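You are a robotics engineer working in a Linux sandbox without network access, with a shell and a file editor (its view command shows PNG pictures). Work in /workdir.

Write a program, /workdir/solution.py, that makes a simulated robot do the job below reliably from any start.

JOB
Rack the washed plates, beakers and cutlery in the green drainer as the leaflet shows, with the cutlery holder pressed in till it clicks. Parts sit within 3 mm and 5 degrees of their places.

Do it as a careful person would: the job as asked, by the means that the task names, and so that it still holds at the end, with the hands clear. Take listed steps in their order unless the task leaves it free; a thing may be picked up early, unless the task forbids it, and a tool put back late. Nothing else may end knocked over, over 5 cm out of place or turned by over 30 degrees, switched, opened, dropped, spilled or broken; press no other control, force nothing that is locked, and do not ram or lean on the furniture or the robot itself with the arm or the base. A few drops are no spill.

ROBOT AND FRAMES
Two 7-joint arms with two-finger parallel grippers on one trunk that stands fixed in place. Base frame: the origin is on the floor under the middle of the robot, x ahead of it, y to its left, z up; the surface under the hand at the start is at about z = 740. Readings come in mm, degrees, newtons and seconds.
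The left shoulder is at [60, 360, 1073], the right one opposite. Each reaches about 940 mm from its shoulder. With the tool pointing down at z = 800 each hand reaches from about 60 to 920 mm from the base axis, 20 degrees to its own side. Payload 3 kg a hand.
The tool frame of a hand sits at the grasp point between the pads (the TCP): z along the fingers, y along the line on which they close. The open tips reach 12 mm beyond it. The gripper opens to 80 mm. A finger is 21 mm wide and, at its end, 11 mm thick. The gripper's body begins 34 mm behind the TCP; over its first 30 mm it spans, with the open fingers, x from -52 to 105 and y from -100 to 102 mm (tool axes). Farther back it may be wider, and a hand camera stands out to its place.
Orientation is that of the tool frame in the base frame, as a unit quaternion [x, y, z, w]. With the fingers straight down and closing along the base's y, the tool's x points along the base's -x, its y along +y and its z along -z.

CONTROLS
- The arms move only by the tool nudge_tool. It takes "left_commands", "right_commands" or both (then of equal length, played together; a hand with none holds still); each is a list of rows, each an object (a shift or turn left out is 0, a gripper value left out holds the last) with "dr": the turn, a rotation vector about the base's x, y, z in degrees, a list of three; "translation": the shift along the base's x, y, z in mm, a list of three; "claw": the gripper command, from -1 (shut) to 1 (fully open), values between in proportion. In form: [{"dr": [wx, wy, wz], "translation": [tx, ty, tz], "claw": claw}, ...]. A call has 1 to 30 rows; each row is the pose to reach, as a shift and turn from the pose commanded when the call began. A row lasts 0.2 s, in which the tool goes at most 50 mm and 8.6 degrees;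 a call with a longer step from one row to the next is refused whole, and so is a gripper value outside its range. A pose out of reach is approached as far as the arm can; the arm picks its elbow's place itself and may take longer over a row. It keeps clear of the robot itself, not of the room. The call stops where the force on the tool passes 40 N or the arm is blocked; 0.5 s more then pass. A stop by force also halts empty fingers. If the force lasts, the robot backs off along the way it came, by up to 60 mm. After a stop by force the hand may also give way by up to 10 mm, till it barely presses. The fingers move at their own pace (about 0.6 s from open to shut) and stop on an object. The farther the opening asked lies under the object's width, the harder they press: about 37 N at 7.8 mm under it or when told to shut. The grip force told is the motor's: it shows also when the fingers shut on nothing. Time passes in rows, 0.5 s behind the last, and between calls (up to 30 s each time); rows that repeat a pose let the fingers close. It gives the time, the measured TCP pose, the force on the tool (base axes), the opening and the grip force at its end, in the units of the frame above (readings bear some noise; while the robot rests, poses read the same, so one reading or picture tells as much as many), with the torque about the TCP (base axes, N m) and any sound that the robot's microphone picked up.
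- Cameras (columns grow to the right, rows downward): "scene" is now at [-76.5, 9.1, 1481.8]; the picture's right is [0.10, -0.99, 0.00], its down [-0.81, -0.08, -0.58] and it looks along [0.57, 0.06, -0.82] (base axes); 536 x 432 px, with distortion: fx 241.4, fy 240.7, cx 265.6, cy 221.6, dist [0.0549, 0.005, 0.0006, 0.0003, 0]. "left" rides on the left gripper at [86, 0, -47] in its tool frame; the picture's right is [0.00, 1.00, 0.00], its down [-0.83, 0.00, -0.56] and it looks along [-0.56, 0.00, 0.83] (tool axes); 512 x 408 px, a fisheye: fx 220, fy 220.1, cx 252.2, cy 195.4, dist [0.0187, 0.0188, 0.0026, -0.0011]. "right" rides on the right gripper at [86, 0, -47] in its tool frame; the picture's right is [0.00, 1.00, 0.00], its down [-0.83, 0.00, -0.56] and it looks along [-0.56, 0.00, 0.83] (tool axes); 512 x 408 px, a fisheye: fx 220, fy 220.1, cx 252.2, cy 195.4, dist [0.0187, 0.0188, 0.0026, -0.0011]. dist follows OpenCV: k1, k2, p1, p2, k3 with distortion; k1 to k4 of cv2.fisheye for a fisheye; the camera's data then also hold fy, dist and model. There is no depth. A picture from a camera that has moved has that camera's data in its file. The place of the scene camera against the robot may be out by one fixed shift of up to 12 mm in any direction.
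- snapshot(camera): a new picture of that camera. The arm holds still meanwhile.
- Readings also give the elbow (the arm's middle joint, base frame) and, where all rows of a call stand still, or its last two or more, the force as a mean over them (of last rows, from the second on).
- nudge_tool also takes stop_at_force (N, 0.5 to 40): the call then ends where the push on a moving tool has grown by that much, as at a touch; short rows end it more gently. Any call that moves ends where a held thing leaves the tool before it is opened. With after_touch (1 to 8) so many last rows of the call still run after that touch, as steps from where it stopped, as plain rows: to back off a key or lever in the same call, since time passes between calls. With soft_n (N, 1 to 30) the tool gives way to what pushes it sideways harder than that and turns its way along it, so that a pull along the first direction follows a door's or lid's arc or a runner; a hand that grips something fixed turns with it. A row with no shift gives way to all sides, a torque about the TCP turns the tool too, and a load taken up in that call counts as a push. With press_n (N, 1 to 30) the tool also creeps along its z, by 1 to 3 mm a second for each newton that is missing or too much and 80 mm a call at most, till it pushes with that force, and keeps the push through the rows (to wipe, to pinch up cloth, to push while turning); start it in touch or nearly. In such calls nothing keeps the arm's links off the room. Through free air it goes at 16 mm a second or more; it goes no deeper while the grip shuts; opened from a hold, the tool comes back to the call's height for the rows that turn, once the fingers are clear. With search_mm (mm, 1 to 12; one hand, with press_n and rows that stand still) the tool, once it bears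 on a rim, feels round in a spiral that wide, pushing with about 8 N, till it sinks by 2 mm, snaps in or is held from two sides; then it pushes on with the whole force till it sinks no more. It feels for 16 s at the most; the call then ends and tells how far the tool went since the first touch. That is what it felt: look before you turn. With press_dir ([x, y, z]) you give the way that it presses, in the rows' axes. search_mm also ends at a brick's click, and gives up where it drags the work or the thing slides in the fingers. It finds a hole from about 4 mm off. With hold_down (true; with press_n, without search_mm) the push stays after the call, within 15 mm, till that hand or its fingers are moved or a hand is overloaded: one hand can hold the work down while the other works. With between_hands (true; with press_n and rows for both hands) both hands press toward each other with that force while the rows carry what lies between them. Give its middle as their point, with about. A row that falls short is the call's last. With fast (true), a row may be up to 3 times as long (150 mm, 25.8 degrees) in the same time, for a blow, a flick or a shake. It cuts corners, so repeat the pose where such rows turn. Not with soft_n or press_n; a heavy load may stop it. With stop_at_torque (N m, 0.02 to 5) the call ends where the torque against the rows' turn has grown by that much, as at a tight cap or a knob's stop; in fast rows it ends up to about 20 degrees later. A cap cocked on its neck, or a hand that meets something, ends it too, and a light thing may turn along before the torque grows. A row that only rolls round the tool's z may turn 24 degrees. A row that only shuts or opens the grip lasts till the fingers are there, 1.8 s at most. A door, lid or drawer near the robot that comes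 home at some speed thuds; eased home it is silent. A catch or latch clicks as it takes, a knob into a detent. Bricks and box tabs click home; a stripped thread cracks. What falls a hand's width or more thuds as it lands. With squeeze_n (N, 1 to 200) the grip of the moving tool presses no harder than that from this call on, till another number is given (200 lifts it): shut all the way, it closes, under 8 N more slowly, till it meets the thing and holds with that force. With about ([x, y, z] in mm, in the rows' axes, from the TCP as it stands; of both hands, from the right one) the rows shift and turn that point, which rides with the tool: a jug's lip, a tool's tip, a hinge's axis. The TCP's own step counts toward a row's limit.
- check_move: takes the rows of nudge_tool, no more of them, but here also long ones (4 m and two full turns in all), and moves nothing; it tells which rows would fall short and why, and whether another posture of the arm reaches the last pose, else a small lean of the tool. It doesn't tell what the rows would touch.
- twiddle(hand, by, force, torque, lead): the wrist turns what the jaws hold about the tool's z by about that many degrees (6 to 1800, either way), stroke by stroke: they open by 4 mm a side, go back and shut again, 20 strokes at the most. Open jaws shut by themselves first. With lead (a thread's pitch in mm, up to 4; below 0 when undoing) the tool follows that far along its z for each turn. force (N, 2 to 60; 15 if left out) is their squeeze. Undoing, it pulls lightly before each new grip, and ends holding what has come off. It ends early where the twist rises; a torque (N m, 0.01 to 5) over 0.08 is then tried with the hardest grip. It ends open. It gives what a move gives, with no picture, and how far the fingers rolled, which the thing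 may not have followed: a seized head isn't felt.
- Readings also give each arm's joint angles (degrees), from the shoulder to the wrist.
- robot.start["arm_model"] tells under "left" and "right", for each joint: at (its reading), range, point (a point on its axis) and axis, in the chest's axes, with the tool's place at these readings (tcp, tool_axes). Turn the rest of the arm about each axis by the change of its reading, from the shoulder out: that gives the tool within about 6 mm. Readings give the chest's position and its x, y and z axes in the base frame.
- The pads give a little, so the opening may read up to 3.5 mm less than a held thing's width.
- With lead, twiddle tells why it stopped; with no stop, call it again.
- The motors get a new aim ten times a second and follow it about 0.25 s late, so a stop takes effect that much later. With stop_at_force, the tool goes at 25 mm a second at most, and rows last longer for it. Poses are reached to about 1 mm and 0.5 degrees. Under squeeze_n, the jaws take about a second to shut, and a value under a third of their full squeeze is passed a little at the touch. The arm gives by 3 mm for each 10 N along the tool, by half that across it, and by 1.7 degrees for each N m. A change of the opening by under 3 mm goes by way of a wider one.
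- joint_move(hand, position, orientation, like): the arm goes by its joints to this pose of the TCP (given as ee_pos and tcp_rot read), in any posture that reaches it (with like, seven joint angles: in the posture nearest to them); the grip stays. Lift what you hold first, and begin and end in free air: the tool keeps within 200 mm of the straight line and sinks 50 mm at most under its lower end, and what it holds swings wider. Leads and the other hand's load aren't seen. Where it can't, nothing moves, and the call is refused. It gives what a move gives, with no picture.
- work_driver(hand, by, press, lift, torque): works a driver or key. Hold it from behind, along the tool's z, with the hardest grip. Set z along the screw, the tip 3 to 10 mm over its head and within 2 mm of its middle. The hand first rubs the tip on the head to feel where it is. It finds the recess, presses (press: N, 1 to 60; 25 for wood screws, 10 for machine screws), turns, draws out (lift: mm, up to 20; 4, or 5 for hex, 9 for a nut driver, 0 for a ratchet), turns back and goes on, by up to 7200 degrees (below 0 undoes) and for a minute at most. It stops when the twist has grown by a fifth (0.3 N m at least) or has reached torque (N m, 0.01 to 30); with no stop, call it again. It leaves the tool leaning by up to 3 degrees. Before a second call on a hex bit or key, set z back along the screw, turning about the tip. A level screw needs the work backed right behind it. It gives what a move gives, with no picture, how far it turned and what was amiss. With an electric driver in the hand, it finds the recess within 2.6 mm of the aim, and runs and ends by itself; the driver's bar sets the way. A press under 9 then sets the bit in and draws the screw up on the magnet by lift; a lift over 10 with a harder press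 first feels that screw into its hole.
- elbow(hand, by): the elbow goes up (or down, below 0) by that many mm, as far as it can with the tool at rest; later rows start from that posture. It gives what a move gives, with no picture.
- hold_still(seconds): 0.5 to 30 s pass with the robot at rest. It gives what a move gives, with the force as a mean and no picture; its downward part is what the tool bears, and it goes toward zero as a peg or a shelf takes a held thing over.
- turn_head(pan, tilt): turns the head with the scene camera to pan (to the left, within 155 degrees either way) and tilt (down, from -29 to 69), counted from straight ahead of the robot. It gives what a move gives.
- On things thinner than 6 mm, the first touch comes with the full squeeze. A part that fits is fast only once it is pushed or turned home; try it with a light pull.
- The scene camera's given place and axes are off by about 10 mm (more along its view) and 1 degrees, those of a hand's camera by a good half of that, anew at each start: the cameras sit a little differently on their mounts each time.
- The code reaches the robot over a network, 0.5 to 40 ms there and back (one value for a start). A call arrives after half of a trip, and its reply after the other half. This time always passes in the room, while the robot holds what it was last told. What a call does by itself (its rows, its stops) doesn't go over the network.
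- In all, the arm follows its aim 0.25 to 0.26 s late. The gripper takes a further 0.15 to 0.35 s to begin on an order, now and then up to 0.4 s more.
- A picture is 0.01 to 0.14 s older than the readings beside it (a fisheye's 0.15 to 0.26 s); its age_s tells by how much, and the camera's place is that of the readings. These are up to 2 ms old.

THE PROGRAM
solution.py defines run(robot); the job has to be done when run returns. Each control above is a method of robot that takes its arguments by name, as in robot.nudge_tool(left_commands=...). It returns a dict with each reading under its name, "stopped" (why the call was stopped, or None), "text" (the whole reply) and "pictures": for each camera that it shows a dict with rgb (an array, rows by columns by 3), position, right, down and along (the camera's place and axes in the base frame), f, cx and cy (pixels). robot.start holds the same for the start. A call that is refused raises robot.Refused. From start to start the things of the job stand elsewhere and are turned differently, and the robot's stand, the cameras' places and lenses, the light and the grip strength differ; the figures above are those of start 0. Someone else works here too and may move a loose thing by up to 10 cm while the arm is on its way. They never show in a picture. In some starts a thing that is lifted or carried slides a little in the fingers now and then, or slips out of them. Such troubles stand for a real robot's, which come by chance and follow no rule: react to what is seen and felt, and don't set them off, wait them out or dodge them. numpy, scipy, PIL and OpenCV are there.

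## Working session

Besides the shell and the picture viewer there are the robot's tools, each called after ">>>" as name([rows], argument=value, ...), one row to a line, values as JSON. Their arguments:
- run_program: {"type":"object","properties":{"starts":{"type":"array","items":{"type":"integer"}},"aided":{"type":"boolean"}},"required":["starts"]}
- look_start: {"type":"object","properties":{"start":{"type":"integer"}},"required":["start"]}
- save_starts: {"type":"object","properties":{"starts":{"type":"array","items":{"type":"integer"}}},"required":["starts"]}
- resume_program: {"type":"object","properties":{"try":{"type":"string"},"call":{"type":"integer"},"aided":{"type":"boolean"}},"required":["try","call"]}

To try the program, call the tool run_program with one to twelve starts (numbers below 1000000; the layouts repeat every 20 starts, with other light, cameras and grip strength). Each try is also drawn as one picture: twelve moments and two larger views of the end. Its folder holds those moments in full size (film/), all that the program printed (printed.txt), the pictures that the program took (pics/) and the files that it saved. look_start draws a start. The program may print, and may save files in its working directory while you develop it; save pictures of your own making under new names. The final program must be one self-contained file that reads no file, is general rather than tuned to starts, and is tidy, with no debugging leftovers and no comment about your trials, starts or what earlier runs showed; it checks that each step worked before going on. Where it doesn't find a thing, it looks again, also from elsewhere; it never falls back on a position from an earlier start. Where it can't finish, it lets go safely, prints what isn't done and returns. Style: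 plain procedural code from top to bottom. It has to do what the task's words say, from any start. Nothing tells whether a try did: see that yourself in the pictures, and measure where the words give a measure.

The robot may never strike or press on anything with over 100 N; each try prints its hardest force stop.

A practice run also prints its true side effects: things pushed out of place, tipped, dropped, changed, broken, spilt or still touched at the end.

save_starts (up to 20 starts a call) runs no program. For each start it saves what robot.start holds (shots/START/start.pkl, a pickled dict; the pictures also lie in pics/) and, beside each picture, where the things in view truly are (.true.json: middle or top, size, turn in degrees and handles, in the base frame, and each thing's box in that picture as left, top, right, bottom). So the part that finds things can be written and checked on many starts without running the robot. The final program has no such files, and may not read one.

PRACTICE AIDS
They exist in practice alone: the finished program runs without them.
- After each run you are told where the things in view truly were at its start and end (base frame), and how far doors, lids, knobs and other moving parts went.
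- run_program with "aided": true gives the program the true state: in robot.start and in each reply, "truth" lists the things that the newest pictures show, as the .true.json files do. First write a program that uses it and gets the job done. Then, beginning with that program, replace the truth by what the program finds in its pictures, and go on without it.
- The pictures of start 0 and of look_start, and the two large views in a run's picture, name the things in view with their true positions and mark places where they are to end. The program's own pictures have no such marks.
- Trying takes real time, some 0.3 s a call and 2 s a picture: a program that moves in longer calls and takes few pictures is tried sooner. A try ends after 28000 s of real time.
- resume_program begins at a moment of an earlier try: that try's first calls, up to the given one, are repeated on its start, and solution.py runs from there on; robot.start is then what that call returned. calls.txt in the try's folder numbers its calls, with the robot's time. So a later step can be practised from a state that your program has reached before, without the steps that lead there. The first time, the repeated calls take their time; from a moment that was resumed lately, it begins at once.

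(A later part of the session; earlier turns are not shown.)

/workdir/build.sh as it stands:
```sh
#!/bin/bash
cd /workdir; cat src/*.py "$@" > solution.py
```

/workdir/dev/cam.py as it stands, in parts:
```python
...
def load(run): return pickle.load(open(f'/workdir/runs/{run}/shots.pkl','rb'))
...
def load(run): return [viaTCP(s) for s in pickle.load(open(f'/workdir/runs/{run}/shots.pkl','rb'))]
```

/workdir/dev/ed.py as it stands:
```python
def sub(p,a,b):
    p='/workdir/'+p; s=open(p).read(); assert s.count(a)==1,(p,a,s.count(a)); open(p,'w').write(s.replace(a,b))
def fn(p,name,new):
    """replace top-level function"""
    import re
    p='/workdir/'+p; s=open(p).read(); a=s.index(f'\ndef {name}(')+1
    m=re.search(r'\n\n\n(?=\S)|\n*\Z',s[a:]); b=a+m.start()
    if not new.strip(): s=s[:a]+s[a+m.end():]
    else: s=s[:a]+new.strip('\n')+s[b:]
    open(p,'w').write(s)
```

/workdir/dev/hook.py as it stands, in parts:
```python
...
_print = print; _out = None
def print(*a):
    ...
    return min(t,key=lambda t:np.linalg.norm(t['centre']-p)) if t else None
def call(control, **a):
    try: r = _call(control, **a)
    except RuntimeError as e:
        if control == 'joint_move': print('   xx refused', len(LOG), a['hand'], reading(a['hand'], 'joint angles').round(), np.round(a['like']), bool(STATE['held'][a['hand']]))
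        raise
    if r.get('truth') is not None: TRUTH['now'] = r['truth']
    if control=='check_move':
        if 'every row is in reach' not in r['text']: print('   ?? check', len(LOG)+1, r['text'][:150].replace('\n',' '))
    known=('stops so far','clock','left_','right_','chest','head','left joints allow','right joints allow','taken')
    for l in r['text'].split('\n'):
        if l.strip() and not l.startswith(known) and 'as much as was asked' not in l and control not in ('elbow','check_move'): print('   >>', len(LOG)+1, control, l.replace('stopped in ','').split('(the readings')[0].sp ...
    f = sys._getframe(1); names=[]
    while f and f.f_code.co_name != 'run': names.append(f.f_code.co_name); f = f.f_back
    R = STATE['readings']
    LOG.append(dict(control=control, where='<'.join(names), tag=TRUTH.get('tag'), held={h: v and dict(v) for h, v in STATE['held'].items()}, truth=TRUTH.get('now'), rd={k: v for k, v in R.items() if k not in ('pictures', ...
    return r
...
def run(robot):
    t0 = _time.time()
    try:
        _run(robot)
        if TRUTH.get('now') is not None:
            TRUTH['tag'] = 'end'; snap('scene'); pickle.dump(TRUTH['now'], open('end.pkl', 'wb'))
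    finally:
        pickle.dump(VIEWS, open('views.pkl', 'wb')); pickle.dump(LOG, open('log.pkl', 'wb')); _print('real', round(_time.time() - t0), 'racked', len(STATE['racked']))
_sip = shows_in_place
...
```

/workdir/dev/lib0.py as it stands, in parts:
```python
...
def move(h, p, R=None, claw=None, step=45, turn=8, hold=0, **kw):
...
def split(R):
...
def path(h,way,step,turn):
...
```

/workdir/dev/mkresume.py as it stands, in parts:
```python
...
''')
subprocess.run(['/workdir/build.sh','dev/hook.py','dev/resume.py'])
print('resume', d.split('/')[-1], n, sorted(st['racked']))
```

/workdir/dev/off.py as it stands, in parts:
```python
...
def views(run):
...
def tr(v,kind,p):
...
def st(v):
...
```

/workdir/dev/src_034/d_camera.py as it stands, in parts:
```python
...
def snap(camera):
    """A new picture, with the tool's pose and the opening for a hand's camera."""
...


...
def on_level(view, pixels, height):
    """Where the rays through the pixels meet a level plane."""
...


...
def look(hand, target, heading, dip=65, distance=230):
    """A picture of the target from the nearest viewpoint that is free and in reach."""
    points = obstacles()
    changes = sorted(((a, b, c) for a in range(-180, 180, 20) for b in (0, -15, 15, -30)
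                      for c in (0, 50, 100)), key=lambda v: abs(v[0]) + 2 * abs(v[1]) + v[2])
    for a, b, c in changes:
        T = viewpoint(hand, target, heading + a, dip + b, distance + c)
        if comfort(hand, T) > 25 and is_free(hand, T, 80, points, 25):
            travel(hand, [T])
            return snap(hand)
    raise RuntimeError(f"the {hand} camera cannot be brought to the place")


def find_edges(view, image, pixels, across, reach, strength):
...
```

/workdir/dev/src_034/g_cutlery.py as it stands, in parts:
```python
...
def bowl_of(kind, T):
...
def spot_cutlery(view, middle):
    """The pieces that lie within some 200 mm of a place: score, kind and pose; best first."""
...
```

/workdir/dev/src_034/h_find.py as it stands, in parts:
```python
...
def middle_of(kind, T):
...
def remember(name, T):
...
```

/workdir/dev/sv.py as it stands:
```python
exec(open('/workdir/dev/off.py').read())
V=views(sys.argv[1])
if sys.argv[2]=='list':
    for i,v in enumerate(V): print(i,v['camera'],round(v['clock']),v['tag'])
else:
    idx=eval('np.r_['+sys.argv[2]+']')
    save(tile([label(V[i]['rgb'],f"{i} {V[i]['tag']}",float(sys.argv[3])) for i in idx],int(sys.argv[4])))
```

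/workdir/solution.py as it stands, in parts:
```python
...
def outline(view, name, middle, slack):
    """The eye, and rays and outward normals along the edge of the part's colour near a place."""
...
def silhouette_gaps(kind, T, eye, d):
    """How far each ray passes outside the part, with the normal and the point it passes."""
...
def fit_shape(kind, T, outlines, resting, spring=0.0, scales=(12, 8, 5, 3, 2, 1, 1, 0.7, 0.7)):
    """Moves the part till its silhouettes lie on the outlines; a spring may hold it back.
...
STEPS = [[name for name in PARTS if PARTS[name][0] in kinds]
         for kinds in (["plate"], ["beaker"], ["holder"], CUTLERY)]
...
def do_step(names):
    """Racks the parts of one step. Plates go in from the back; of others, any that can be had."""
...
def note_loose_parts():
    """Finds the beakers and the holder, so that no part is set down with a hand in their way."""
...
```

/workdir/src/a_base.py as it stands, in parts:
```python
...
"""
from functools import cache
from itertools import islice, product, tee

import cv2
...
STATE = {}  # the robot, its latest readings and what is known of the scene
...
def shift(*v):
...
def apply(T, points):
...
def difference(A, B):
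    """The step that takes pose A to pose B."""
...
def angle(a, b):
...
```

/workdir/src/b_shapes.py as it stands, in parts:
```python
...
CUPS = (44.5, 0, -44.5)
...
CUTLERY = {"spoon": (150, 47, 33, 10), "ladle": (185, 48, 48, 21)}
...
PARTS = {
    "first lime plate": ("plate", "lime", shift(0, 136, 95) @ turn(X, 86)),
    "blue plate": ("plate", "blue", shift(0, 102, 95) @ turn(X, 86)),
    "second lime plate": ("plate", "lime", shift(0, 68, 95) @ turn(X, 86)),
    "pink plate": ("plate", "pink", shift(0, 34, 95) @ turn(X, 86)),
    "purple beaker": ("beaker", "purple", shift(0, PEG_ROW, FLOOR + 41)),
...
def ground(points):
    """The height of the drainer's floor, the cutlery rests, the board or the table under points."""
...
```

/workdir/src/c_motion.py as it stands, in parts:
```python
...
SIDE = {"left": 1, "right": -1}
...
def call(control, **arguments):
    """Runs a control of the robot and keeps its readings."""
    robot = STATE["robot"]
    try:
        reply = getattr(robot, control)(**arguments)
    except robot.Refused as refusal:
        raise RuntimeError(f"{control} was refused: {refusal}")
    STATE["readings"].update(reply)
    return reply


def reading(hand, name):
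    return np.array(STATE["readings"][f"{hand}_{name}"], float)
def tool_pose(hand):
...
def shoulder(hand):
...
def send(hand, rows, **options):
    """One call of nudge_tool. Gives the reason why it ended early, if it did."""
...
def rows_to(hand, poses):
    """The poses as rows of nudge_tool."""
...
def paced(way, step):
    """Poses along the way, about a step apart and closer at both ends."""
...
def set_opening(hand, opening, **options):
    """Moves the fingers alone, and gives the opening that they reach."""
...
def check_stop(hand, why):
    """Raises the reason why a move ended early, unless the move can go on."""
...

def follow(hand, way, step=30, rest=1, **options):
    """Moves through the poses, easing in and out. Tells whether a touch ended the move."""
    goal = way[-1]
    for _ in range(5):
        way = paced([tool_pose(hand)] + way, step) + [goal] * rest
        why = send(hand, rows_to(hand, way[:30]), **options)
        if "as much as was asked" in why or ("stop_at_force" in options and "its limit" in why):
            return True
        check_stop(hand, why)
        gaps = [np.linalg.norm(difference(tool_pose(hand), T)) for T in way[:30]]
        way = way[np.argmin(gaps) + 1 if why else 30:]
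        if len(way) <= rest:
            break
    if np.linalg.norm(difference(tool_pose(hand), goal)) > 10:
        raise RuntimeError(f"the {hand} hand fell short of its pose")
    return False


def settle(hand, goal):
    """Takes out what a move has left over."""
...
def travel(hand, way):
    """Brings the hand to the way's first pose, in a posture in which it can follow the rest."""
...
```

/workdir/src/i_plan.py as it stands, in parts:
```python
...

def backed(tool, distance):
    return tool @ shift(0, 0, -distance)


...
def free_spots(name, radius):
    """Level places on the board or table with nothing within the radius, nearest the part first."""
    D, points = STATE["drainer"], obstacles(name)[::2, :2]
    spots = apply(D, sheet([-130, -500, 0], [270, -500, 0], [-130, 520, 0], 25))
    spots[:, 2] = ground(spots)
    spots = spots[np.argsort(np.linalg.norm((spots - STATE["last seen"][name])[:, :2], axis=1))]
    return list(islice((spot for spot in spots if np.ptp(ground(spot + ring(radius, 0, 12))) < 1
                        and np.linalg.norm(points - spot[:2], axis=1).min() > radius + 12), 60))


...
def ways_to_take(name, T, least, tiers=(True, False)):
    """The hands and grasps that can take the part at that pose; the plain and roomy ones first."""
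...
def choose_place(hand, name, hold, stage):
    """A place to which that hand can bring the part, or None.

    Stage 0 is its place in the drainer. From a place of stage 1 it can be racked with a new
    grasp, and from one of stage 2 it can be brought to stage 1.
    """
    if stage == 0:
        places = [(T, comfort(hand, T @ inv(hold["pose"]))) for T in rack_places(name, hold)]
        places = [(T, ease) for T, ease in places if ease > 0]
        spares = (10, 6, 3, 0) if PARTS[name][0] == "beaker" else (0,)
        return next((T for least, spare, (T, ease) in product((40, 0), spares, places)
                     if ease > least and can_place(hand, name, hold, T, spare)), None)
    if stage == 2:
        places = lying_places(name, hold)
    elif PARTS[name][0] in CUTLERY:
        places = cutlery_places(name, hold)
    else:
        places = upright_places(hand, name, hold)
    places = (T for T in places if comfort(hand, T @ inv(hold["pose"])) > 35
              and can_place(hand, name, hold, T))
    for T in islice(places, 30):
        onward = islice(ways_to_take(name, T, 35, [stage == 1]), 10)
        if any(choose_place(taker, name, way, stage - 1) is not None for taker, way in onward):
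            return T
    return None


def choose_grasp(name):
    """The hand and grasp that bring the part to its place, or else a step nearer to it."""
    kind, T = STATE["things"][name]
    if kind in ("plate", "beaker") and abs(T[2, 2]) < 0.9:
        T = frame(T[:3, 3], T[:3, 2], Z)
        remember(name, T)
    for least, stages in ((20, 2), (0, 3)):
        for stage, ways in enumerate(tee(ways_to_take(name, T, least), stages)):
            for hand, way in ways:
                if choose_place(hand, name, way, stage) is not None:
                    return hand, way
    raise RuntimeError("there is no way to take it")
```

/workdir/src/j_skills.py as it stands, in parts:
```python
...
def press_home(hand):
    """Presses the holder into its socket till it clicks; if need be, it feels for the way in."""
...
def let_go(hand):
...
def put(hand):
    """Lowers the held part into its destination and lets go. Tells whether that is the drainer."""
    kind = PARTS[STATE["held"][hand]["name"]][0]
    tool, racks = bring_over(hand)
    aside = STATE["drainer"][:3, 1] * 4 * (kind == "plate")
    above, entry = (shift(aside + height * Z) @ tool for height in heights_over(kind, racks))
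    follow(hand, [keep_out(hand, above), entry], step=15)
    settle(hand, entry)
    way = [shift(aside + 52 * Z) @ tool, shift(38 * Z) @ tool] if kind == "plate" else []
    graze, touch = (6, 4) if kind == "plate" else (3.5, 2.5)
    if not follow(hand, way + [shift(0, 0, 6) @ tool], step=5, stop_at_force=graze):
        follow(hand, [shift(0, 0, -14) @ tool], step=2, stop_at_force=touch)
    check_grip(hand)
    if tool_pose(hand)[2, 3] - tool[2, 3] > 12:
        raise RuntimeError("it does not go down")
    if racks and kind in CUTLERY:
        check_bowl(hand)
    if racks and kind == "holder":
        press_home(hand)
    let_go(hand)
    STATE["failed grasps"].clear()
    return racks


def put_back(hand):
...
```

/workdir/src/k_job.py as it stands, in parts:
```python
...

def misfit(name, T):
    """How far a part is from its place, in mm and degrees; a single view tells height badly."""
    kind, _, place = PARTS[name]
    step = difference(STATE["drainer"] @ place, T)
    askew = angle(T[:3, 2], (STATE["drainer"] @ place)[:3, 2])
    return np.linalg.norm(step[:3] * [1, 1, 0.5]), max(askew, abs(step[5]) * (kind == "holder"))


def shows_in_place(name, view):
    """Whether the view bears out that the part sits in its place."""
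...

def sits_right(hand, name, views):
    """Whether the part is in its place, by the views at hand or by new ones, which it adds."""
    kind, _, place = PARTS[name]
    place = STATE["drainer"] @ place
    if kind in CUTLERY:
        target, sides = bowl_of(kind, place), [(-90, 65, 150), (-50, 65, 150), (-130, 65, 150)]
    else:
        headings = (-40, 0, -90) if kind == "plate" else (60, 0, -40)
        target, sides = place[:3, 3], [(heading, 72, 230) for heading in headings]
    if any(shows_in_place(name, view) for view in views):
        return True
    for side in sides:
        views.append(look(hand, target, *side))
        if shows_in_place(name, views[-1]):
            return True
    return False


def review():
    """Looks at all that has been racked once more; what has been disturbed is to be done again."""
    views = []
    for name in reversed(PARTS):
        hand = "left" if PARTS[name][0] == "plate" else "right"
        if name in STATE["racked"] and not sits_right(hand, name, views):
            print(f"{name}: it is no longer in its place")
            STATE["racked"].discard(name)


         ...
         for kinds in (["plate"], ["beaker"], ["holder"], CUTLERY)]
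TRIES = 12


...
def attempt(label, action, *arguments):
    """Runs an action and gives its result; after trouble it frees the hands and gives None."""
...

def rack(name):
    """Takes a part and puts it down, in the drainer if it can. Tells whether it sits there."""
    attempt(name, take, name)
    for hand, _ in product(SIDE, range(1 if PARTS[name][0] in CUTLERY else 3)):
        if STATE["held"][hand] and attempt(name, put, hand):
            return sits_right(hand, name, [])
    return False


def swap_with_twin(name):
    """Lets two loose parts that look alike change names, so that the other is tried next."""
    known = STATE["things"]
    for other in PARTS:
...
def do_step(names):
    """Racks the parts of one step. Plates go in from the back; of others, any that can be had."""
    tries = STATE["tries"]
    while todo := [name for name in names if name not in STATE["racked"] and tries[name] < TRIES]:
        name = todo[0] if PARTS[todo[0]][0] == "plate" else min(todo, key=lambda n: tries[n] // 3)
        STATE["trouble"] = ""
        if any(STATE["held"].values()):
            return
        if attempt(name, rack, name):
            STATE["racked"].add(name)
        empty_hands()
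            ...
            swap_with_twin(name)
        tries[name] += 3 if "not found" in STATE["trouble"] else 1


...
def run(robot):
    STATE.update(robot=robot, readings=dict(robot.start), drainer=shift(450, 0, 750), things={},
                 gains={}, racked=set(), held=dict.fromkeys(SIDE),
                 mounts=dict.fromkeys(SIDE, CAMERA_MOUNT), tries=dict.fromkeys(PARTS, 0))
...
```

```bash
cd /workdir; for r in 182 189; do ls -lat --time-style=full-iso runs/035_start$r | head -8 | cut -c24-; tail -n 8 runs/035_start$r/dev.txt | cut -c1-200; cat runs/035_start$r/printed.txt | tail -5; done; ps aux | grep -v grep | grep -c python; ls -la --time-style=full-iso runs/035_start*/log.pkl | cut -c24-
```

```text
nt 110592 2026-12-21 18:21:28.607277801 +0000 .link
nt  20480 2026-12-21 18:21:28.602723081 +0000 pics
nt  10192 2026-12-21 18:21:23.948611521 +0000 state_2010.pkl
nt   4096 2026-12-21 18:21:23.943277731 +0000 .
nt  19908 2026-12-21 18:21:23.943277731 +0000 dev.txt
nt   9127 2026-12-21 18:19:42.303558797 +0000 state_1960.pkl
nt   9864 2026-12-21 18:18:25.947645719 +0000 state_1918.pkl
   grasp right at [454.1   3.3 812.9] tilt 3/60 q [ 46.  20.  -3. 128.   0.  34. -30.] cost 0 comfort 147 0.5s
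   hand: shift [ 0.4 -0.1  0.4] turn 0.6 w 46.7 err [-0.6  0.2  0.6] tilt 0.9/2
purple beaker: it does not go down
   hand: shift [6.1 0.5 0.7] turn 5.6 w 46.7 err [-0.5 -1.4 -0.3] tilt 5.9/9
purple beaker: it does not go down
   hand: shift [ 1.5 -0.   0.2] turn 1.1 w 46.2 err [-0.4 -1.8 -0.7] tilt 0.9/5
purple beaker: it does not go down
== purple beaker call 2010 t 3083

nt 69632 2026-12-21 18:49:37.346835665 +0000 .link
nt 14644 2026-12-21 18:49:37.339302965 +0000 dev.txt
nt 20480 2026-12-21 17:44:09.391568874 +0000 pics
nt  8738 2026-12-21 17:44:02.848955876 +0000 state_1404.pkl
nt  4096 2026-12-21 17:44:02.843244336 +0000 .
nt  9606 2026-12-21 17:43:55.736471670 +0000 state_1401.pkl
nt  9601 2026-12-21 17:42:40.992285216 +0000 state_1358.pkl
== pink plate call 1318 t 1856
pink plate: there is no way to take it
== pink plate call 1358 t 1908
pink plate: there is no way to take it
== pink plate call 1401 t 1963
pink plate: there is no way to take it
== purple beaker call 1404 t 1967
purple beaker: there is no way to take it
1
t 2572373 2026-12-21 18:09:28.239267066 +0000 runs/035_start180/log.pkl
t 5053414 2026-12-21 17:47:46.187247664 +0000 runs/035_start181/log.pkl
t 4794266 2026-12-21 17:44:26.611244690 +0000 runs/035_start184/log.pkl
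t 2211688 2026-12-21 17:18:59.671221937 +0000 runs/035_start185/log.pkl
t 1788510 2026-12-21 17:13:05.075216653 +0000 runs/035_start187/log.pkl
t 7061525 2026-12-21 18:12:14.211269539 +0000 runs/035_start188/log.pkl
t 1702667 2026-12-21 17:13:30.351217030 +0000 runs/035_start190/log.pkl
t 1490622 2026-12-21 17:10:43.479214543 +0000 runs/035_start196/log.pkl
t 2037236 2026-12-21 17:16:25.771219644 +0000 runs/035_start197/log.pkl
t 2583114 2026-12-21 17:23:00.023225519 +0000 runs/035_start199/log.pkl
```

```bash
cd /workdir && for r in 181 184 188 190; do grep -A9 -m1 "== cutlery holder" runs/035_start$r/dev.txt | cut -c1-170; done; cat dev/tr.py; grep -n "press_n" runs/035_start18[148]/calls.txt runs/035_start190/calls.txt | cut -c1-300
```

```text
== cutlery holder call 319 t 461
   grasp right at [ 491.9 -367.   788.5] tilt 0/-13 q [ -1.  12.   0. 150.   0.  18.  -3.] cost 0 comfort 132 0.1s
   hand: shift [0.4 0.5 4.2] turn 1.4 w 31.2 err [-0.3  0.2  2.1] tilt 1.4/0
   >> 345 nudge_tool heard: snap
cutlery holder: the right hand fell short of its pose
== cutlery holder call 349 t 504
   grasp right at [ 505.  -106.   808.9] tilt 0/-148 q [ 29.  18.   1. 135.  -0.  27.  30.] cost 0 comfort 149 0.1s
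   >> 366 nudge_tool heard: pop
   hand: shift [-0.4  0.5  0.2] turn 2.0 w 31.4 err [-0.1  0.5  1.8] tilt 2.1/2
cutlery holder: it does not go down
== cutlery holder call 286 t 404
   grasp right at [ 595.9 -214.7  788.6] tilt 1/3 q [ 13.  26.   2. 125.  -1.  30.   0.] cost 0 comfort 148 0.2s
   hand: shift [ 0.1 -0.1 -0. ] turn 1.0 w 31.2 err [ 0.4 -0.1  0.5] tilt 1.1/1
   >> 311 nudge_tool heard: snap
cutlery holder: the right hand fell short of its pose
== cutlery holder call 315 t 448
   grasp right at [ 455.4 -105.8  808.2] tilt 1/83 q [ 30.  13.   3. 143.  -3.  25.  36.] cost 0 comfort 148 0.1s
   >> 328 nudge_tool heard: pop
   hand: shift [0.2 1.8 0.6] turn 2.2 w 31.5 err [0.7 0.1 1. ] tilt 2.2/2
cutlery holder: it does not go down
== cutlery holder call 278 t 392
   grasp right at [ 586.8 -343.8  778.5] tilt 0/32 q [  2.  24.   0. 131.  -0.  25.   6.] cost 0 comfort 150 0.1s
   hand: shift [-0.7 -0.6 -0. ] turn 0.7 w 31.4 err [0.6 0.  1.6] tilt 0.3/1
   >> 305 nudge_tool heard: snap
cutlery holder: the right hand fell short of its pose
== cutlery holder call 309 t 437
   grasp right at [404.4  -6.3 808.1] tilt 0/-97 q [ 46.  16.  -0. 139.   0.  25.  45.] cost 0 comfort 150 0.1s
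   >> 325 joint_move heard: pop
   hand: shift [-0.9  2.1  1.5] turn 3.1 w 31.3 err [1.1 0.1 1.6] tilt 4.8/5
   >> 330 nudge_tool row 5 (right hand): the force on the tool passed its limit at 40 N 
== cutlery holder call 293 t 422
   grasp right at [ 517.1 -174.1  790. ] tilt 0/75 q [ 23.  19.  -1. 138.  -0.  24. -51.] cost 0 comfort 150 0.1s
   hand: shift [-0.  -0.2 -0.8] turn 0.9 w 31.1 err [-0.3  0.6  3.6] tilt 0.7/1
   >> 322 nudge_tool the right tool went since the first touch: [2.4, -0.1, -4.4]
   >> 322 nudge_tool heard: snap
   >> 322 nudge_tool row 8 (right hand): it sank and bears again, or is held from two sides
   -- not shown in place: second lime plate 46
   -- not shown in place: blue plate 47
   -- not shown in place: first lime plate 47
== far spoon call 337 t 492
"""tr.py RUN hand calls kind : tool pose, force and the nearest true part"""
import sys,glob,pickle,numpy as np
from scipy.spatial.transform import Rotation as R
np.set_printoptions(precision=1,suppress=True,linewidth=190)
L=pickle.load(open(glob.glob(f'/workdir/runs/{sys.argv[1]}*/log.pkl')[0],'rb')); h=sys.argv[2]
for i in eval('np.r_['+sys.argv[3]+']'):
    l=L[i-1]; r=l['rd']; z=R.from_quat(r[h+'_tcp_rot']).as_matrix()[:,2]; p=np.array(r[h+'_ee_pos'])
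    t=min([t for t in l['truth'] or [] if sys.argv[4] in t['name']],key=lambda t:np.linalg.norm(t['centre']-p),default=None)
    print(i,'<'.join(l['where'].split('<')[1:3])[-22:],p,f"lean{np.degrees(np.arccos(-z[2])):.1f} F",np.array(r[h+'_force']),'w',r[h+'_grip_width'],'*'*bool(r.get('stopped')),t and (np.int32(t['centre']),t['tilt']))
```

```bash
cd /workdir && cat > dev/hp.py <<'EOF'
import sys,glob,pickle,numpy as np
from scipy.spatial.transform import Rotation as R
np.set_printoptions(precision=1,suppress=True,linewidth=190)
for d in sorted(glob.glob(f'/workdir/runs/{sys.argv[1]}*/log.pkl')):
    L=pickle.load(open(d,'rb')); k=next((i for i,l in enumerate(L) if l and 'press_home' in l['where']),None)
    if k is None: continue
    D=[t for l in L[:k] if l for t in l['truth'] or [] if t['name']=='dish drainer']; D=np.r_[D[-1]['centre'][:2],0]+[0,-132,0]
    print(d.split('/')[-2])
    for i in range(k-1,k+int(sys.argv[2])):
        l=L[i]; r=l['rd']; h='right'; p=np.array(r[h+'_ee_pos'])
        t=[t for t in l['truth'] or [] if 'holder' in t['name']]
        print('  ',i+1,l['where'].split('<')[0 if 'press' in l['where'] else 1],p-D,'F',np.array(r[h+'_force']),'w',r[h+'_grip_width'],t and (np.int32(t[0]['centre']-D),t[0]['tilt']),'snap'*('snap' in r['text']), round(r['clock']-L[i-1]['rd']['clock'],1))
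EOF
python dev/hp.py 035 3
```

```text
035_start180
   384 follow [ -0.2   0.4 844.9] F [-0.1 -1.  -0.5] w 31.5 (array([  3,   0, 814], dtype=int32), 3)  1.6
   385 press_home [  1.5   1.  837.5] F [-4.4 -6.  25.6] w 31.5 (array([  4,   1, 812], dtype=int32), 4)  2.1
   386 press_home [ -0.1   0.3 832.9] F [-0.2  0.   1.4] w 31.2 (array([  0,   0, 808], dtype=int32), 0) snap 15.4
   387 set_opening [ -0.2   0.3 832.9] F [-0.3 -0.7  0.4] w 42.3 (array([  0,   0, 808], dtype=int32), 0)  1.4
035_start181
   344 follow [ -1.7   0.2 849.7] F [0.9 1.2 1.4] w 31.2 (array([ -1,   0, 815], dtype=int32), 2)  2.0
   345 press_home [  0.7   0.5 842.2] F [-4.6 -3.5 27.7] w 31.2 (array([  1,   0, 807], dtype=int32), 0) snap 2.2
   346 set_opening [  0.6   0.3 842.4] F [-0.5 -0.8 -0.4] w 42.3 (array([  1,   0, 808], dtype=int32), 0)  1.9
   347 follow [ -2.3  -0.7 894.3] F [ 0.7 -0.2 -0.1] w 42.3 (array([  1,   0, 808], dtype=int32), 0)  2.3
035_start184
   310 follow [ -0.5  -0.1 843.1] F [ 0.4 -2.  -1.7] w 31.2 (array([ -1,   0, 813], dtype=int32), 2)  1.2
   311 press_home [  1.9   1.7 833.5] F [-0.2 -6.  25.7] w 31.2 (array([  0,   1, 808], dtype=int32), 1) snap 2.1
   312 set_opening [  1.7   1.6 833.8] F [-0.1  0.3 -0.1] w 42.1 (array([  0,   1, 808], dtype=int32), 1)  1.9
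   313 follow [ -0.9   1.1 886.4] F [ 0.1  0.8 -1.1] w 42.1 (array([  0,   1, 808], dtype=int32), 1)  2.2
035_start185
   433 follow [ -0.9  -1.  844.3] F [-0.3  0.1  0.3] w 31.6 (array([  1,  -1, 814], dtype=int32), 2)  1.6
   434 press_home [ -0.4  -0.1 836.5] F [-8.   1.4 26.1] w 31.5 (array([  0,   0, 811], dtype=int32), 4)  2.1
   435 press_home [  0.4   1.4 833.4] F [-1.5  1.4  2.2] w 31.5 (array([ -1,   1, 808], dtype=int32), 2) snap 11.7
   436 set_opening [  0.7   1.7 832.4] F [ 0.4 -0.5 -0.1] w 42.2 (array([ -1,   1, 808], dtype=int32), 2)  1.1
035_start187
   346 follow [ -1.1  -0.6 842.6] F [-0.3  0.1 -0.5] w 31.3 (array([  0,  -1, 813], dtype=int32), 3)  1.1
   347 press_home [ -0.5  -0.1 836.7] F [-9.8 -3.1 25.9] w 31.3 (array([  0,   0, 811], dtype=int32), 4)  2.1
   348 press_home [  2.2   0.1 832.9] F [-0.6 -1.   1.1] w 31.3 (array([  0,   0, 808], dtype=int32), 0) snap 14.5
   349 set_opening [  2.9   0.  832.3] F [ 0.9 -0.3  0.1] w 42.3 (array([  0,   0, 808], dtype=int32), 0)  1.4
035_start188
   304 follow [ -0.6  -0.2 843.5] F [ 0.9 -0.9 -0.3] w 31.4 (array([ -1,   0, 814], dtype=int32), 1)  0.9
   305 press_home [  1.7   0.6 832.9] F [-1.  -6.8 26.9] w 31.4 (array([  0,   0, 807], dtype=int32), 0) snap 2.1
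   306 set_opening [  1.5   0.4 833.1] F [-0.2 -0.4  0.1] w 42.1 (array([  0,   0, 808], dtype=int32), 0)  1.8
   307 follow [ -1.1  -0.8 886.8] F [0.  0.4 0.1] w 42.1 (array([  0,   0, 808], dtype=int32), 0)  2.1
035_start190
   320 follow [  1.3  -0.7 844.9] F [-1.   0.2  1.7] w 31.1 (array([  0,   0, 814], dtype=int32), 2)  1.6
   321 press_home [ -0.6   0.4 841.8] F [-13.3  -3.9  28.6] w 31.1 (array([ -1,   0, 811], dtype=int32), 3)  2.1
   322 press_home [  1.9   0.4 837.5] F [0.3 0.3 0.6] w 31.1 (array([  0,   0, 808], dtype=int32), 0) snap 12.8
   323 set_opening [  1.9   0.4 837.5] F [-1.1 -0.6 -0.8] w 42.1 (array([  0,   0, 808], dtype=int32), 0)  1.2
035_start196
   293 follow [ -1.2   0.  843.3] F [ 0.7  0.1 -1.9] w 31.2 (array([  0,   0, 813], dtype=int32), 2)  1.1
   294 press_home [ -1.9   0.7 841. ] F [-13.   -1.5  27.1] w 31.2 (array([ -1,   0, 811], dtype=int32), 3)  2.2
   295 press_home [  0.1   0.5 837.6] F [-1.8 -0.6  1.1] w 31.2 (array([  0,   0, 808], dtype=int32), 1) snap 6.7
   296 set_opening [  0.2   0.6 837.6] F [ 0.  -0.6  0.8] w 42.0 (array([  0,   0, 808], dtype=int32), 1)  1.6
035_start197
   400 follow [ -0.8   0.5 844.7] F [0.4 0.1 0.2] w 31.0 (array([ -1,   0, 815], dtype=int32), 1)  1.6
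   401 press_home [  2.    0.4 837.5] F [-3.3 -2.1 17.6] w 31.1 (array([  1,   0, 810], dtype=int32), 2)  2.1
   402 press_home [  0.4   0.3 834.8] F [-1.7  0.4  1.1] w 31.0 (array([  0,   0, 808], dtype=int32), 0) snap 1.5
   403 set_opening [  0.3   0.3 834.7] F [-0.6  0.4 -1.2] w 41.9 (array([  0,   0, 808], dtype=int32), 0)  1.1
035_start199
   369 follow [ -0.5  -0.5 843. ] F [0.7 1.2 0. ] w 31.1 (array([  0,   0, 814], dtype=int32), 2)  1.6
   370 press_home [ -0.7   0.9 837. ] F [-10.9  -4.4  26.2] w 31.1 (array([ -1,   0, 811], dtype=int32), 3)  2.1
   371 press_home [  1.6  -0.9 833.3] F [0.7 0.4 0. ] w 31.0 (array([  0,  -1, 808], dtype=int32), 1) snap 11.3
   372 set_opening [  1.6  -0.9 833.2] F [-0.4  0.3  0. ] w 41.8 (array([  0,  -1, 808], dtype=int32), 1)  1.2
```

```bash
cd /workdir && grep -h "grasp" runs/035_start180/dev.txt | awk '{t=$NF; sub("s","",t); if (t+0>8) print}' | cut -c1-150; grep -A12 "== ladle" runs/035_start199/dev.txt | grep -v "not shown" | cut -c1-170 | head -24; python dev/sv.py 035_start199 list | tail -62 | head -30 | cut -c1-80 | paste - - ; grep -h "grasp" runs/035_start1{85,87,90,96,97,99}/dev.txt | awk '{t=$NF; sub("s","",t); if (t+0>8) print}' | cut -c1-150
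```

```text
   grasp right at [ 338.  -420.8  794.3] tilt 3/108 q [ 44. -13. -72. 173. -57.  17. -45.] cost 0 comfort 4 877.5s
   grasp right at [ 335.7 -422.2  793.7] tilt 3/164 q [  48.  -16.  -81.  173.  -65.   16. -123.] cost 0 comfort 4 832.0s
   grasp right at [ 337.3 -425.7  789.4] tilt 2/-142 q [-76. -12.  79. 172.  57.  15. -45.] cost 0 comfort 7 1062.7s
== ladle call 464 t 713
   grasp right at [ 269.3 -272.   771.3] tilt 90/-89 q [ 41.   9. -11. 169. -55.  31.  -6.] cost 54 comfort 27 1.0s
   >> 481 nudge_tool row 8 (right hand): the held thing left the tool
ladle: it slipped out of the fingers
== ladle call 484 t 745
   grasp right at [ 275.1 -261.3  771.3] tilt 90/-90 q [ 33.  10.  -2. 167. -54.  33.  -6.] cost 54 comfort 37 1.0s
== ladle call 509 t 790
ladle: it was not found
== ladle call 563 t 868
ladle: it was not found
== ladle call 618 t 948
ladle: it was not found
== ladle call 676 t 1032
ladle: it was not found
Not done: ladle
66 right 761 ladle approach<take	67 right 796 ladle look<find
68 right 799 ladle look<find	69 right 807 ladle look<find
70 right 815 ladle look<find	71 right 820 ladle look<find
72 right 824 ladle look<find	73 right 828 ladle look<find
74 right 832 ladle look<find	75 right 836 ladle look<find
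76 right 842 ladle look<find	77 left 852 ladle look<find
78 left 855 ladle look<find	79 left 859 ladle look<find
80 left 864 ladle look<find	81 right 874 ladle look<find
82 right 878 ladle look<find	83 right 886 ladle look<find
84 right 894 ladle look<find	85 right 898 ladle look<find
86 right 901 ladle look<find	87 right 904 ladle look<find
88 right 908 ladle look<find	89 right 912 ladle look<find
90 right 920 ladle look<find	91 left 931 ladle look<find
92 left 934 ladle look<find	93 left 939 ladle look<find
94 left 944 ladle look<find	95 right 954 ladle look<find
   grasp right at [674.7 -87.4 776.5] tilt 81/9 q [ 23.  45.   1. 101.  -7.  25.  21.] cost 53 comfort 136 20.3s
   grasp right at [ 700.9 -222.5  767.7] tilt 94/-168 q [ 12.  41.  -0. 110.   0.  26.   0.] cost 57 comfort 148 8.4s
   grasp right at [704.7 -36.1 788.3] tilt 16/-1 q [  28.   45.   -4.   99.  -46.   13. -111.] cost 48 comfort 122 15.9s
   grasp right at [ 641.3 -342.6  764.8] tilt 94/13 q [ 2. 56.  3. 77. -8. 82. -6.] cost 47 comfort 59 8.8s
```

```bash
cd /workdir && python dev/sv.py 035_start199 67,68,70,81 1.0 2 >/dev/null; python dev/tr.py 035_start199 right 500:510 ladle | cut -c1-170; grep -v "not shown" runs/035_start180/dev.txt | grep -A22 -m1 "== orange" | cut -c1-150
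```

```text
500 follow<take [ 289.1 -256.1  840. ] lean31.1 F [-0.5 -0.5 -0.5] w 6.8  (array([ 289, -249,  830], dtype=int32), 90)
501 change_posture<travel [ 291.9 -253.5  936.4] lean31.2 F [ 0.1 -0.2 -0.5] w 6.8  (array([ 292, -247,  927], dtype=int32), 90)
502 change_posture<travel [ 424.  -289.   945.4] lean37.8 F [ 0.6 -0.2 -0.9] w 6.8  (array([ 420, -285,  935], dtype=int32), 83)
503 follow<change_posture [ 410.5 -297.5  808.5] lean37.9 F [-0.1  1.2 -0.6] w 6.5  (array([ 407, -293,  798], dtype=int32), 83)
504 bring_over<put [ 410.5 -297.5  808.5] lean37.9 F [-0.1  1.2 -0.6] w 6.5  (array([ 407, -293,  798], dtype=int32), 83)
505 follow<put [ 409.6 -298.1  782.4] lean37.6 F [-0.2  0.2  0.4] w 6.5  (array([ 406, -294,  772], dtype=int32), 83)
506 follow<put [ 408.9 -297.1  774.5] lean37.8 F [-0.7  0.1  0.1] w 6.5  (array([ 405, -293,  764], dtype=int32), 83)
507 follow<put [ 409.5 -296.6  765.8] lean37.8 F [-0.5  0.3 -0.5] w 6.6 * (array([ 406, -293,  755], dtype=int32), 83)
508 set_opening<let_go [ 409.5 -296.6  765.9] lean37.8 F [ 0.1 -0.5 -0.2] w 17.5  (array([ 406, -293,  753], dtype=int32), 83)
509 follow<draw_back [ 401.8 -281.6  824.1] lean37.8 F [ 0.  -0.4 -0.8] w 17.6  (array([ 406, -293,  753], dtype=int32), 83)
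== orange beaker call 250 t 358
   grasp right at [ 358.1 -415.5  789.2] tilt 15/-90 q [-48.  -2.  36. 167.  44.  23.  36.] cost 0 comfort 37 1.1s
   >> 265 nudge_tool row 7 (right hand): the held thing left the tool
orange beaker: it slipped out of the fingers
== orange beaker call 268 t 382
   grasp right at [ 352.  -427.6  787.8] tilt 11/-91 q [-27.  -2.  15. 169.  37.  18. 105.] cost 0 comfort 24 0.7s
   >> 283 nudge_tool row 7 (right hand): the held thing left the tool
orange beaker: it slipped out of the fingers
== orange beaker call 286 t 408
   grasp right at [ 338.  -420.8  794.3] tilt 3/108 q [ 44. -13. -72. 173. -57.  17. -45.] cost 0 comfort 4 877.5s
orange beaker: it is no longer where it was
== orange beaker call 297 t 451
   grasp right at [ 335.7 -422.2  793.7] tilt 3/164 q [  48.  -16.  -81.  173.  -65.   16. -123.] cost 0 comfort 4 832.0s
   xx refused 302 right [ 19. -36. -39. 163. -35.  55. -61.] [  51.  -51.  -79.  165.  -71.   53. -120.] False
   xx refused 303 right [ 33. -42. -58. 164. -51.  53. -92.] [  51.  -51.  -79.  165.  -71.   53. -120.] False
   xx refused 304 right [  41.  -44.  -66.  165.  -59.   51. -107.] [  51.  -51.  -79.  165.  -71.   53. -120.] False
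orange beaker: it is no longer where it was
== orange beaker call 310 t 496
   grasp right at [ 337.3 -425.7  789.4] tilt 2/-142 q [-76. -12.  79. 172.  57.  15. -45.] cost 0 comfort 7 1062.7s
   hand: shift [ 0.9 -1.7  6.1] turn 3.2 w 45.9 err [-2.4 -1.9  4.2] tilt 3.4/3
== cutlery holder call 357 t 590
   grasp right at [ 465.7 -240.2  789.2] tilt 0/42 q [ 18.  11.  -2. 151.   1.  18. -75.] cost 0 comfort 124 0.1s
   hand: shift [-0.3 -0.5  0.3] turn 1.0 w 31.5 err [-0.5 -0.8  1.8] tilt 1.1/1
```

View /workdir/dev/v/s.png

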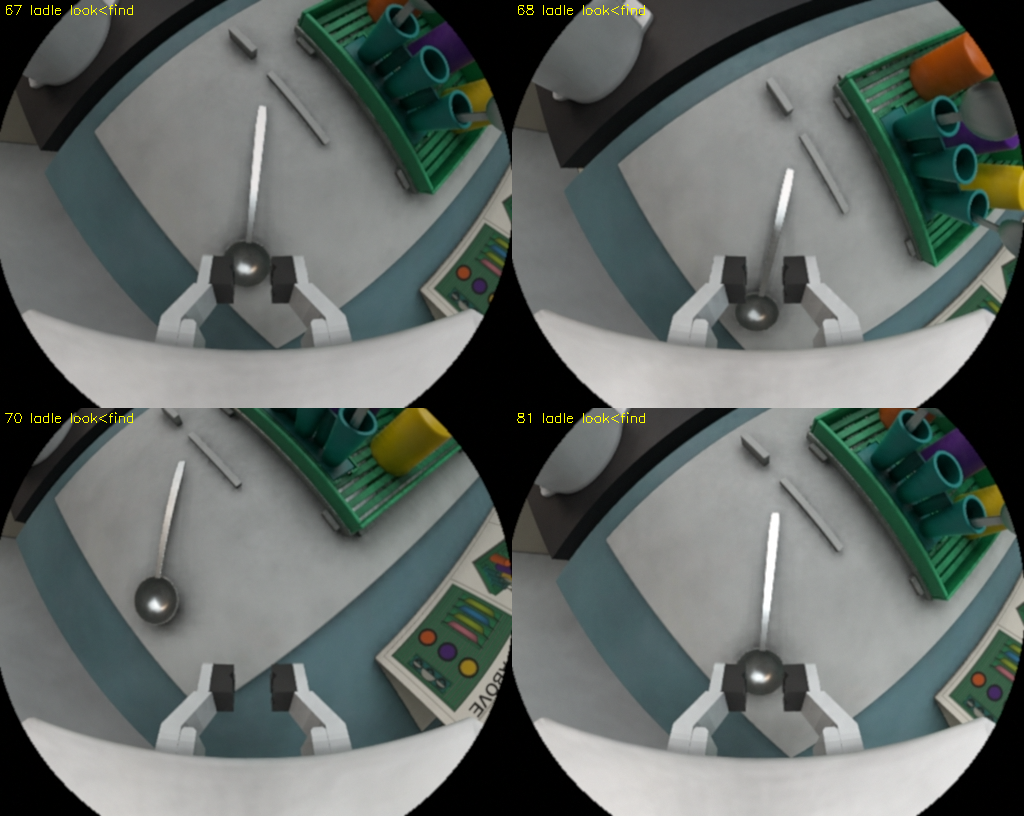

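```bash
cd /workdir && cat > /tmp/e1.py <<'EOF'
import sys; sys.path.insert(0,'/workdir/dev')
from ed import *
sub('src/a_base.py','''from functools import cache
from itertools import islice, product, tee
''','''import re
from functools import cache
from itertools import islice, product, takewhile, tee
from time import process_time
''')
sub('src/c_motion.py','''    STATE["readings"].update(reply)
    return reply
''','''    STATE["readings"].update(reply)
    for sound in re.findall(r"heard:.*\\b(snap|click|pop)\\b", reply["text"]):
        STATE["clicked"] = sound != "pop"
    return reply
''')
sub('src/c_motion.py','''"""Runs a control of the robot and keeps its readings."""''','''"""Runs a control of the robot; keeps its readings, and whether the holder has clicked in."""''')
fn('src/c_motion.py','follow','''
def follow(hand, way, step=30, rest=1, **options):
    """Moves through the poses, easing in and out. Tells whether a touch ended the move."""
    goal = way[-1]
    for _ in range(5):
        way = paced([tool_pose(hand)] + way, step) + [goal] * rest
        why = send(hand, rows_to(hand, way[:30]), **options)
        if "as much as was asked" in why or ("stop_at_force" in options and "its limit" in why):
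            return True
        check_stop(hand, why)
        gaps = [np.linalg.norm(difference(tool_pose(hand), T)) for T in way[:30] + [goal]]
        way = way[np.argmin(gaps) + 1 if why else 30:] or [goal]
        if len(way) <= rest and gaps[-1] < 10:
            return False
    if gaps[-1] > 10:
        raise RuntimeError(f"the {hand} hand fell short of its pose")
    return False
''')
sub('src/d_camera.py','''            travel(hand, [T])
            return snap(hand)
''','''            travel(hand, [T])
            if reading(hand, "grip_width") < 68 and not STATE["held"][hand]:
                set_opening(hand, 80)
            return snap(hand)
''')
sub('src/i_plan.py','''def backed(tool, distance):''','''def for_a_while(options, seconds):
    """The options, for as long as that much computing time lasts."""
    end = process_time() + seconds
    return takewhile(lambda _: process_time() < end, options)


def backed(tool, distance):''')
sub('src/i_plan.py','''    spots[:, 2] = ground(spots)
''','''    spots[:, 2] = ground(spots)
    for hand in SIDE:
        spots = spots[np.linalg.norm((spots - shoulder(hand))[:, :2], axis=1) > 350]
''')
sub('src/i_plan.py','''    for T in islice(places, 30):
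        onward = islice(ways_to_take(name, T, 35, [stage == 1]), 10)
''','''    for T in for_a_while(places, 20):
        onward = for_a_while(islice(ways_to_take(name, T, 35, [stage == 1]), 10), 10)
''')
sub('src/i_plan.py','''            for hand, way in ways:
                if choose''','''            for hand, way in for_a_while(ways, 30):
                if choose''')
fn('src/j_skills.py','press_home','''
def press(hand, **search):
    """Presses the holder down into its socket, unless it has clicked in already."""
    if not STATE["clicked"]:
        call("nudge_tool", **{hand + "_commands": [{}] * 8}, press_n=28, **search)


def press_ends(hand):
    """Presses with the fingertips on each end cup of the holder in turn, till it clicks."""
    place, tool = STATE["drainer"] @ PARTS["cutlery holder"][2], tool_pose(hand)
    set_opening(hand, 20)
    for x in CUPS[::2] * 2:
        if not STATE["clicked"]:
            on_rim = shift(apply(place, [x, 0, 49.5]) - tool[:3, 3]) @ tool
            follow(hand, [backed(on_rim, 30)], step=15)
            settle(hand, backed(on_rim, 30))
            follow(hand, [on_rim], step=3, stop_at_force=3)
            press(hand)
            follow(hand, [backed(tool_pose(hand), 45)], step=15)
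''')
sub('src/j_skills.py','''    if racks and kind == "holder":
        press_home(hand)
    let_go(hand)
    STATE["failed grasps"].clear()
''','''    if racks and kind == "holder":
        press(hand)
    let_go(hand)
    STATE["failed grasps"].clear()
    if racks and kind == "holder" and not STATE["clicked"]:
        press_ends(hand)
''')
fn('src/k_job.py','misfit','''
def misfit(name, T):
    """How far a part is from its place, in mm and degrees; a single view tells height badly."""
    place = STATE["drainer"] @ PARTS[name][2]
    return np.linalg.norm((T - place)[:3, 3] * [1, 1, 0.5]), angle(T[:3, 2], place[:3, 2])
''')
fn('src/k_job.py','sits_right','''
def sits_right(name, views):
    """Whether the part is in its place, by the views at hand or by new ones, which it adds."""
    kind, _, place = PARTS[name]
    place = STATE["drainer"] @ place
    if kind == "holder":
        if STATE["clicked"]:
            remember(name, place)
        return STATE["clicked"]
    if kind in CUTLERY:
        target, sides = bowl_of(kind, place), [(-90, 65, 150), (-50, 65, 150), (-130, 65, 150)]
    else:
        headings = (-40, 0, -90) if kind == "plate" else (60, 0, -40)
        target, sides = place[:3, 3], [(heading, 72, 230) for heading in headings]
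    if any(shows_in_place(name, view) for view in views):
        return True
    for side in sides:
        views.append(look("left" if kind == "plate" else "right", target, *side))
        if shows_in_place(name, views[-1]):
            return True
    return False
''')
sub('src/k_job.py','''        hand = "left" if PARTS[name][0] == "plate" else "right"
        if name in STATE["racked"] and not sits_right(hand, name, views):''','''        if name in STATE["racked"] and not sits_right(name, views):''')
fn('src/k_job.py','rack','''
def rack(name):
    """Takes a part and puts it down, in the drainer if it can. Tells whether it sits there."""
    known = STATE["things"].get(name)
    if known and misfit(name, known[1])[0] < 12 and sits_right(name, []):
        return True
    attempt(name, take, name)
    for hand, _ in product(SIDE, range(1 if PARTS[name][0] in CUTLERY else 3)):
        if STATE["held"][hand] and attempt(name, put, hand):
            return sits_right(name, [])
    return False
''')
sub('src/k_job.py','TRIES = 12\n','TRIES, MOST_SECONDS, MOST_COMPUTING = 12, 2400, 1800\n')
sub('src/k_job.py','''        if any(STATE["held"].values()):
            return
''','''        if (any(STATE["held"].values()) or STATE["readings"]["clock"] > MOST_SECONDS
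                or process_time() - STATE["began"] > MOST_COMPUTING):
            return
''')
sub('src/k_job.py','''        tries[name] += 3 if "not found" in STATE["trouble"] else 1
''','''        tries[name] += 3 if re.search("not found|no way", STATE["trouble"]) else 1
''')
sub('src/k_job.py','''gains={}, racked=set(), held=dict.fromkeys(SIDE),''','''gains={}, racked=set(), held=dict.fromkeys(SIDE), clicked=False, began=process_time(),''')
# dev: wall-clock bound
sub('dev/hook.py','''def call(control, **a):
''','''_T0 = _time.time(); WALL = 2400
class Late(Exception): pass
def call(control, **a):
    if _time.time() - _T0 > WALL: raise Late()
''')
sub('dev/hook.py',"_print('real', round(_time.time() - t0),","_print('real', round(_time.time() - t0), 'cpu', round(process_time()),")
EOF
python /tmp/e1.py && cat > dev/l6.py <<'EOF'
exec(open('/workdir/dev/off.py').read())
V=views('035_start199')
for i in (67,68,69,70,71,81,82):
    v=V[i]; st(v); STATE['readings']={'chest position':[0,0,1073]}
    near=on_level(v,np.array([v['cx'],v['cy']]),770)
    for k in ('hsv','log','edges','visible'): v.pop(k,None)
    print(i,near.round(),[(round(s,2),k,middle_of(k,T).round()) for s,k,T in spot_cutlery(v,near)][:3])
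EOF
python dev/l6.py; python dev/mv.py beaker 035_start180 2>&1 | tail -12 | cut -c1-170
```

```text
67 [ 404. -292.  770.] [(np.float64(0.16), 'spoon', array([ 320., -203.,  769.])), (np.float64(0.07), 'ladle', array([ 392., -365.,  763.])), (np.float64(0.04), 'spoon', array([ 460., -336.,  757.]))]
68 [ 347. -264.  770.] [(np.float64(0.18), 'spoon', array([ 320., -201.,  760.])), (np.float64(0.08), 'spoon', array([ 233., -316.,  755.])), (np.float64(0.06), 'ladle', array([ 400., -287.,  763.]))]
69 [406. -35. 770.] [(np.float64(0.29), 'ladle', array([333., -97., 773.])), (np.float64(0.25), 'spoon', array([ 337., -203.,  760.])), (np.float64(0.13), 'spoon', array([ 500., -204.,  757.]))]
70 [ 516. -265.  770.] [(np.float64(0.74), 'ladle', array([ 404., -293.,  763.])), (np.float64(0.05), 'spoon', array([ 479., -385.,  756.])), (np.float64(0.04), 'ladle', array([ 572., -130.,  760.]))]
71 [ 404. -294.  770.] [(np.float64(0.15), 'spoon', array([ 320., -202.,  769.])), (np.float64(0.11), 'spoon', array([ 421., -312.,  757.])), (np.float64(0.05), 'spoon', array([ 307., -506.,  747.]))]
81 [ 403. -293.  770.] [(np.float64(0.15), 'spoon', array([ 320., -201.,  769.])), (np.float64(0.09), 'spoon', array([ 411., -298.,  757.])), (np.float64(0.05), 'spoon', array([ 309., -506.,  747.]))]
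82 [ 346. -266.  770.] [(np.float64(0.12), 'spoon', array([ 304., -386.,  756.])), (np.float64(0.11), 'ladle', array([ 311., -210.,  771.])), (np.float64(0.06), 'ladle', array([ 396., -290.,  763.]))]
180 339 orange beaker set_opening<let_go<put [-70. -49.  62.] 2 > [-73. -50.  61.] 0
```

```bash
cd /workdir && cat > /tmp/e1.py <<'EOF'
import sys; sys.path.insert(0,'/workdir/dev')
from ed import *
fn('src/h_find.py','middle_of','''
def middle_of(kind, T):
    """A part's middle; of a piece of cutlery, the neck."""
    return apply(T, 0.7 * CUTLERY[kind][0] * Z) if kind in CUTLERY else T[:3, 3]
''')
EOF
python /tmp/e1.py; cat > dev/x3.py <<'EOF'

def do_job():
    note_loose_parts()
    do_step(STEPS[2])
    if CUTLERY_TOO(): do_step(STEPS[3]); attempt("review", review)
CUTLERY_TOO = lambda: STATE["drainer"][0, 3] < 430
WALL = 1000
EOF
cat > dev/l7.py <<'EOF'
exec(open('/workdir/dev/off.py').read())
V=views(sys.argv[1]); txt=open(glob.glob(f'/workdir/runs/{sys.argv[1]}*/dev.txt')[0]).read()
import re
for name,i in re.findall(r'not shown in place: (\w+ beaker) (\d+)',txt):
    v=V[int(i)]; st(v); kind='beaker'; place=STATE['drainer']@PARTS[name][2]
    eye,d,o=outline(v,name,place[:3,3],10)
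    T,share=fit_shape(kind,place,[(eye,d,o)],True,1,(3,2,1,1,.7,.7)); t=tr(v,kind,place[:3,3])
    print(name,i,v['tag'][-25:],len(d),f'share {share:.2f}',np.round(misfit(name,T),1),(T-place)[:3,3].round(1),'out %.2f'%(np.mean(silhouette_gaps(kind,T,eye,d)[0]>2.5) if len(d) else -1),'true',(t['centre']-place[:3,3]).round(1),t['tilt'])
EOF
python dev/l7.py 035_start180; ./build.sh dev/hook.py dev/x3.py; python -c "import ast;ast.parse(open('solution.py').read())"
```

```text
yellow beaker 49 review look<sits_right 69 share 0.98 [2.5 0.3] [-1.6  1.9 -0. ] out 0.00 true [-2.3  0.9 -2.1] 0
yellow beaker 56 review look<sits_right 72 share 0.74 [3.  0.4] [-2.   2.3  0.2] out 0.00 true [-2.3  1.9 -2.1] 0
orange beaker 83 review look<sits_right 135 share 0.92 [3.3 0.3] [-1.2  3.   0.2] out 0.00 true [ 0.7  2.9 -2.1] 0
orange beaker 84 review look<sits_right 156 share 0.96 [2.6 0.4] [0.6 2.5 0.3] out 0.00 true [ 0.7  2.9 -2.1] 0
orange beaker 85 review look<sits_right 175 share 0.99 [3.1 0.3] [0.3 3.1 0.1] out 0.00 true [ 0.7  2.9 -2.1] 0
orange beaker 86 review look<sits_right 176 share 0.98 [3.2 0.3] [0.  3.2 0.1] out 0.00 true [ 0.7  2.9 -2.1] 0
yellow beaker 86 review look<sits_right 51 share 0.99 [2.6 0.5] [-0.5  2.5  0.1] out 0.00 true [-2.3  1.9 -2.1] 0
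purple beaker 86 review look<sits_right 54 share 0.98 [1.5 0. ] [-0.3  1.5 -0. ] out 0.00 true [-0.3  1.4 -2.1] 0
yellow beaker 92 review look<sits_right 77 share 0.77 [5.  0.3] [-3.5  3.7  0. ] out 0.00 true [-2.3  1.9 -2.1] 0
yellow beaker 93 review look<sits_right 147 share 0.97 [2.8 0.1] [-2.   2.  -0.1] out 0.00 true [-2.3  1.9 -2.1] 0
yellow beaker 94 review look<sits_right 160 share 0.97 [2.9 0.1] [-2.2  1.8 -0.2] out 0.00 true [-2.3  1.9 -2.1] 0
yellow beaker 95 review look<sits_right 184 share 0.96 [3.5 0.3] [-2.7  2.3 -0.1] out 0.00 true [-2.3  1.9 -2.1] 0
purple beaker 95 review look<sits_right 151 share 0.94 [2.1 0.2] [-1.6  1.4 -0.1] out 0.00 true [-0.3  1.4 -2.1] 0
purple beaker 103 review look<sits_right 109 share 0.87 [2.7 0.2] [-2.2  1.6  0.1] out 0.00 true [-0.3  1.4 -2.1] 0
```

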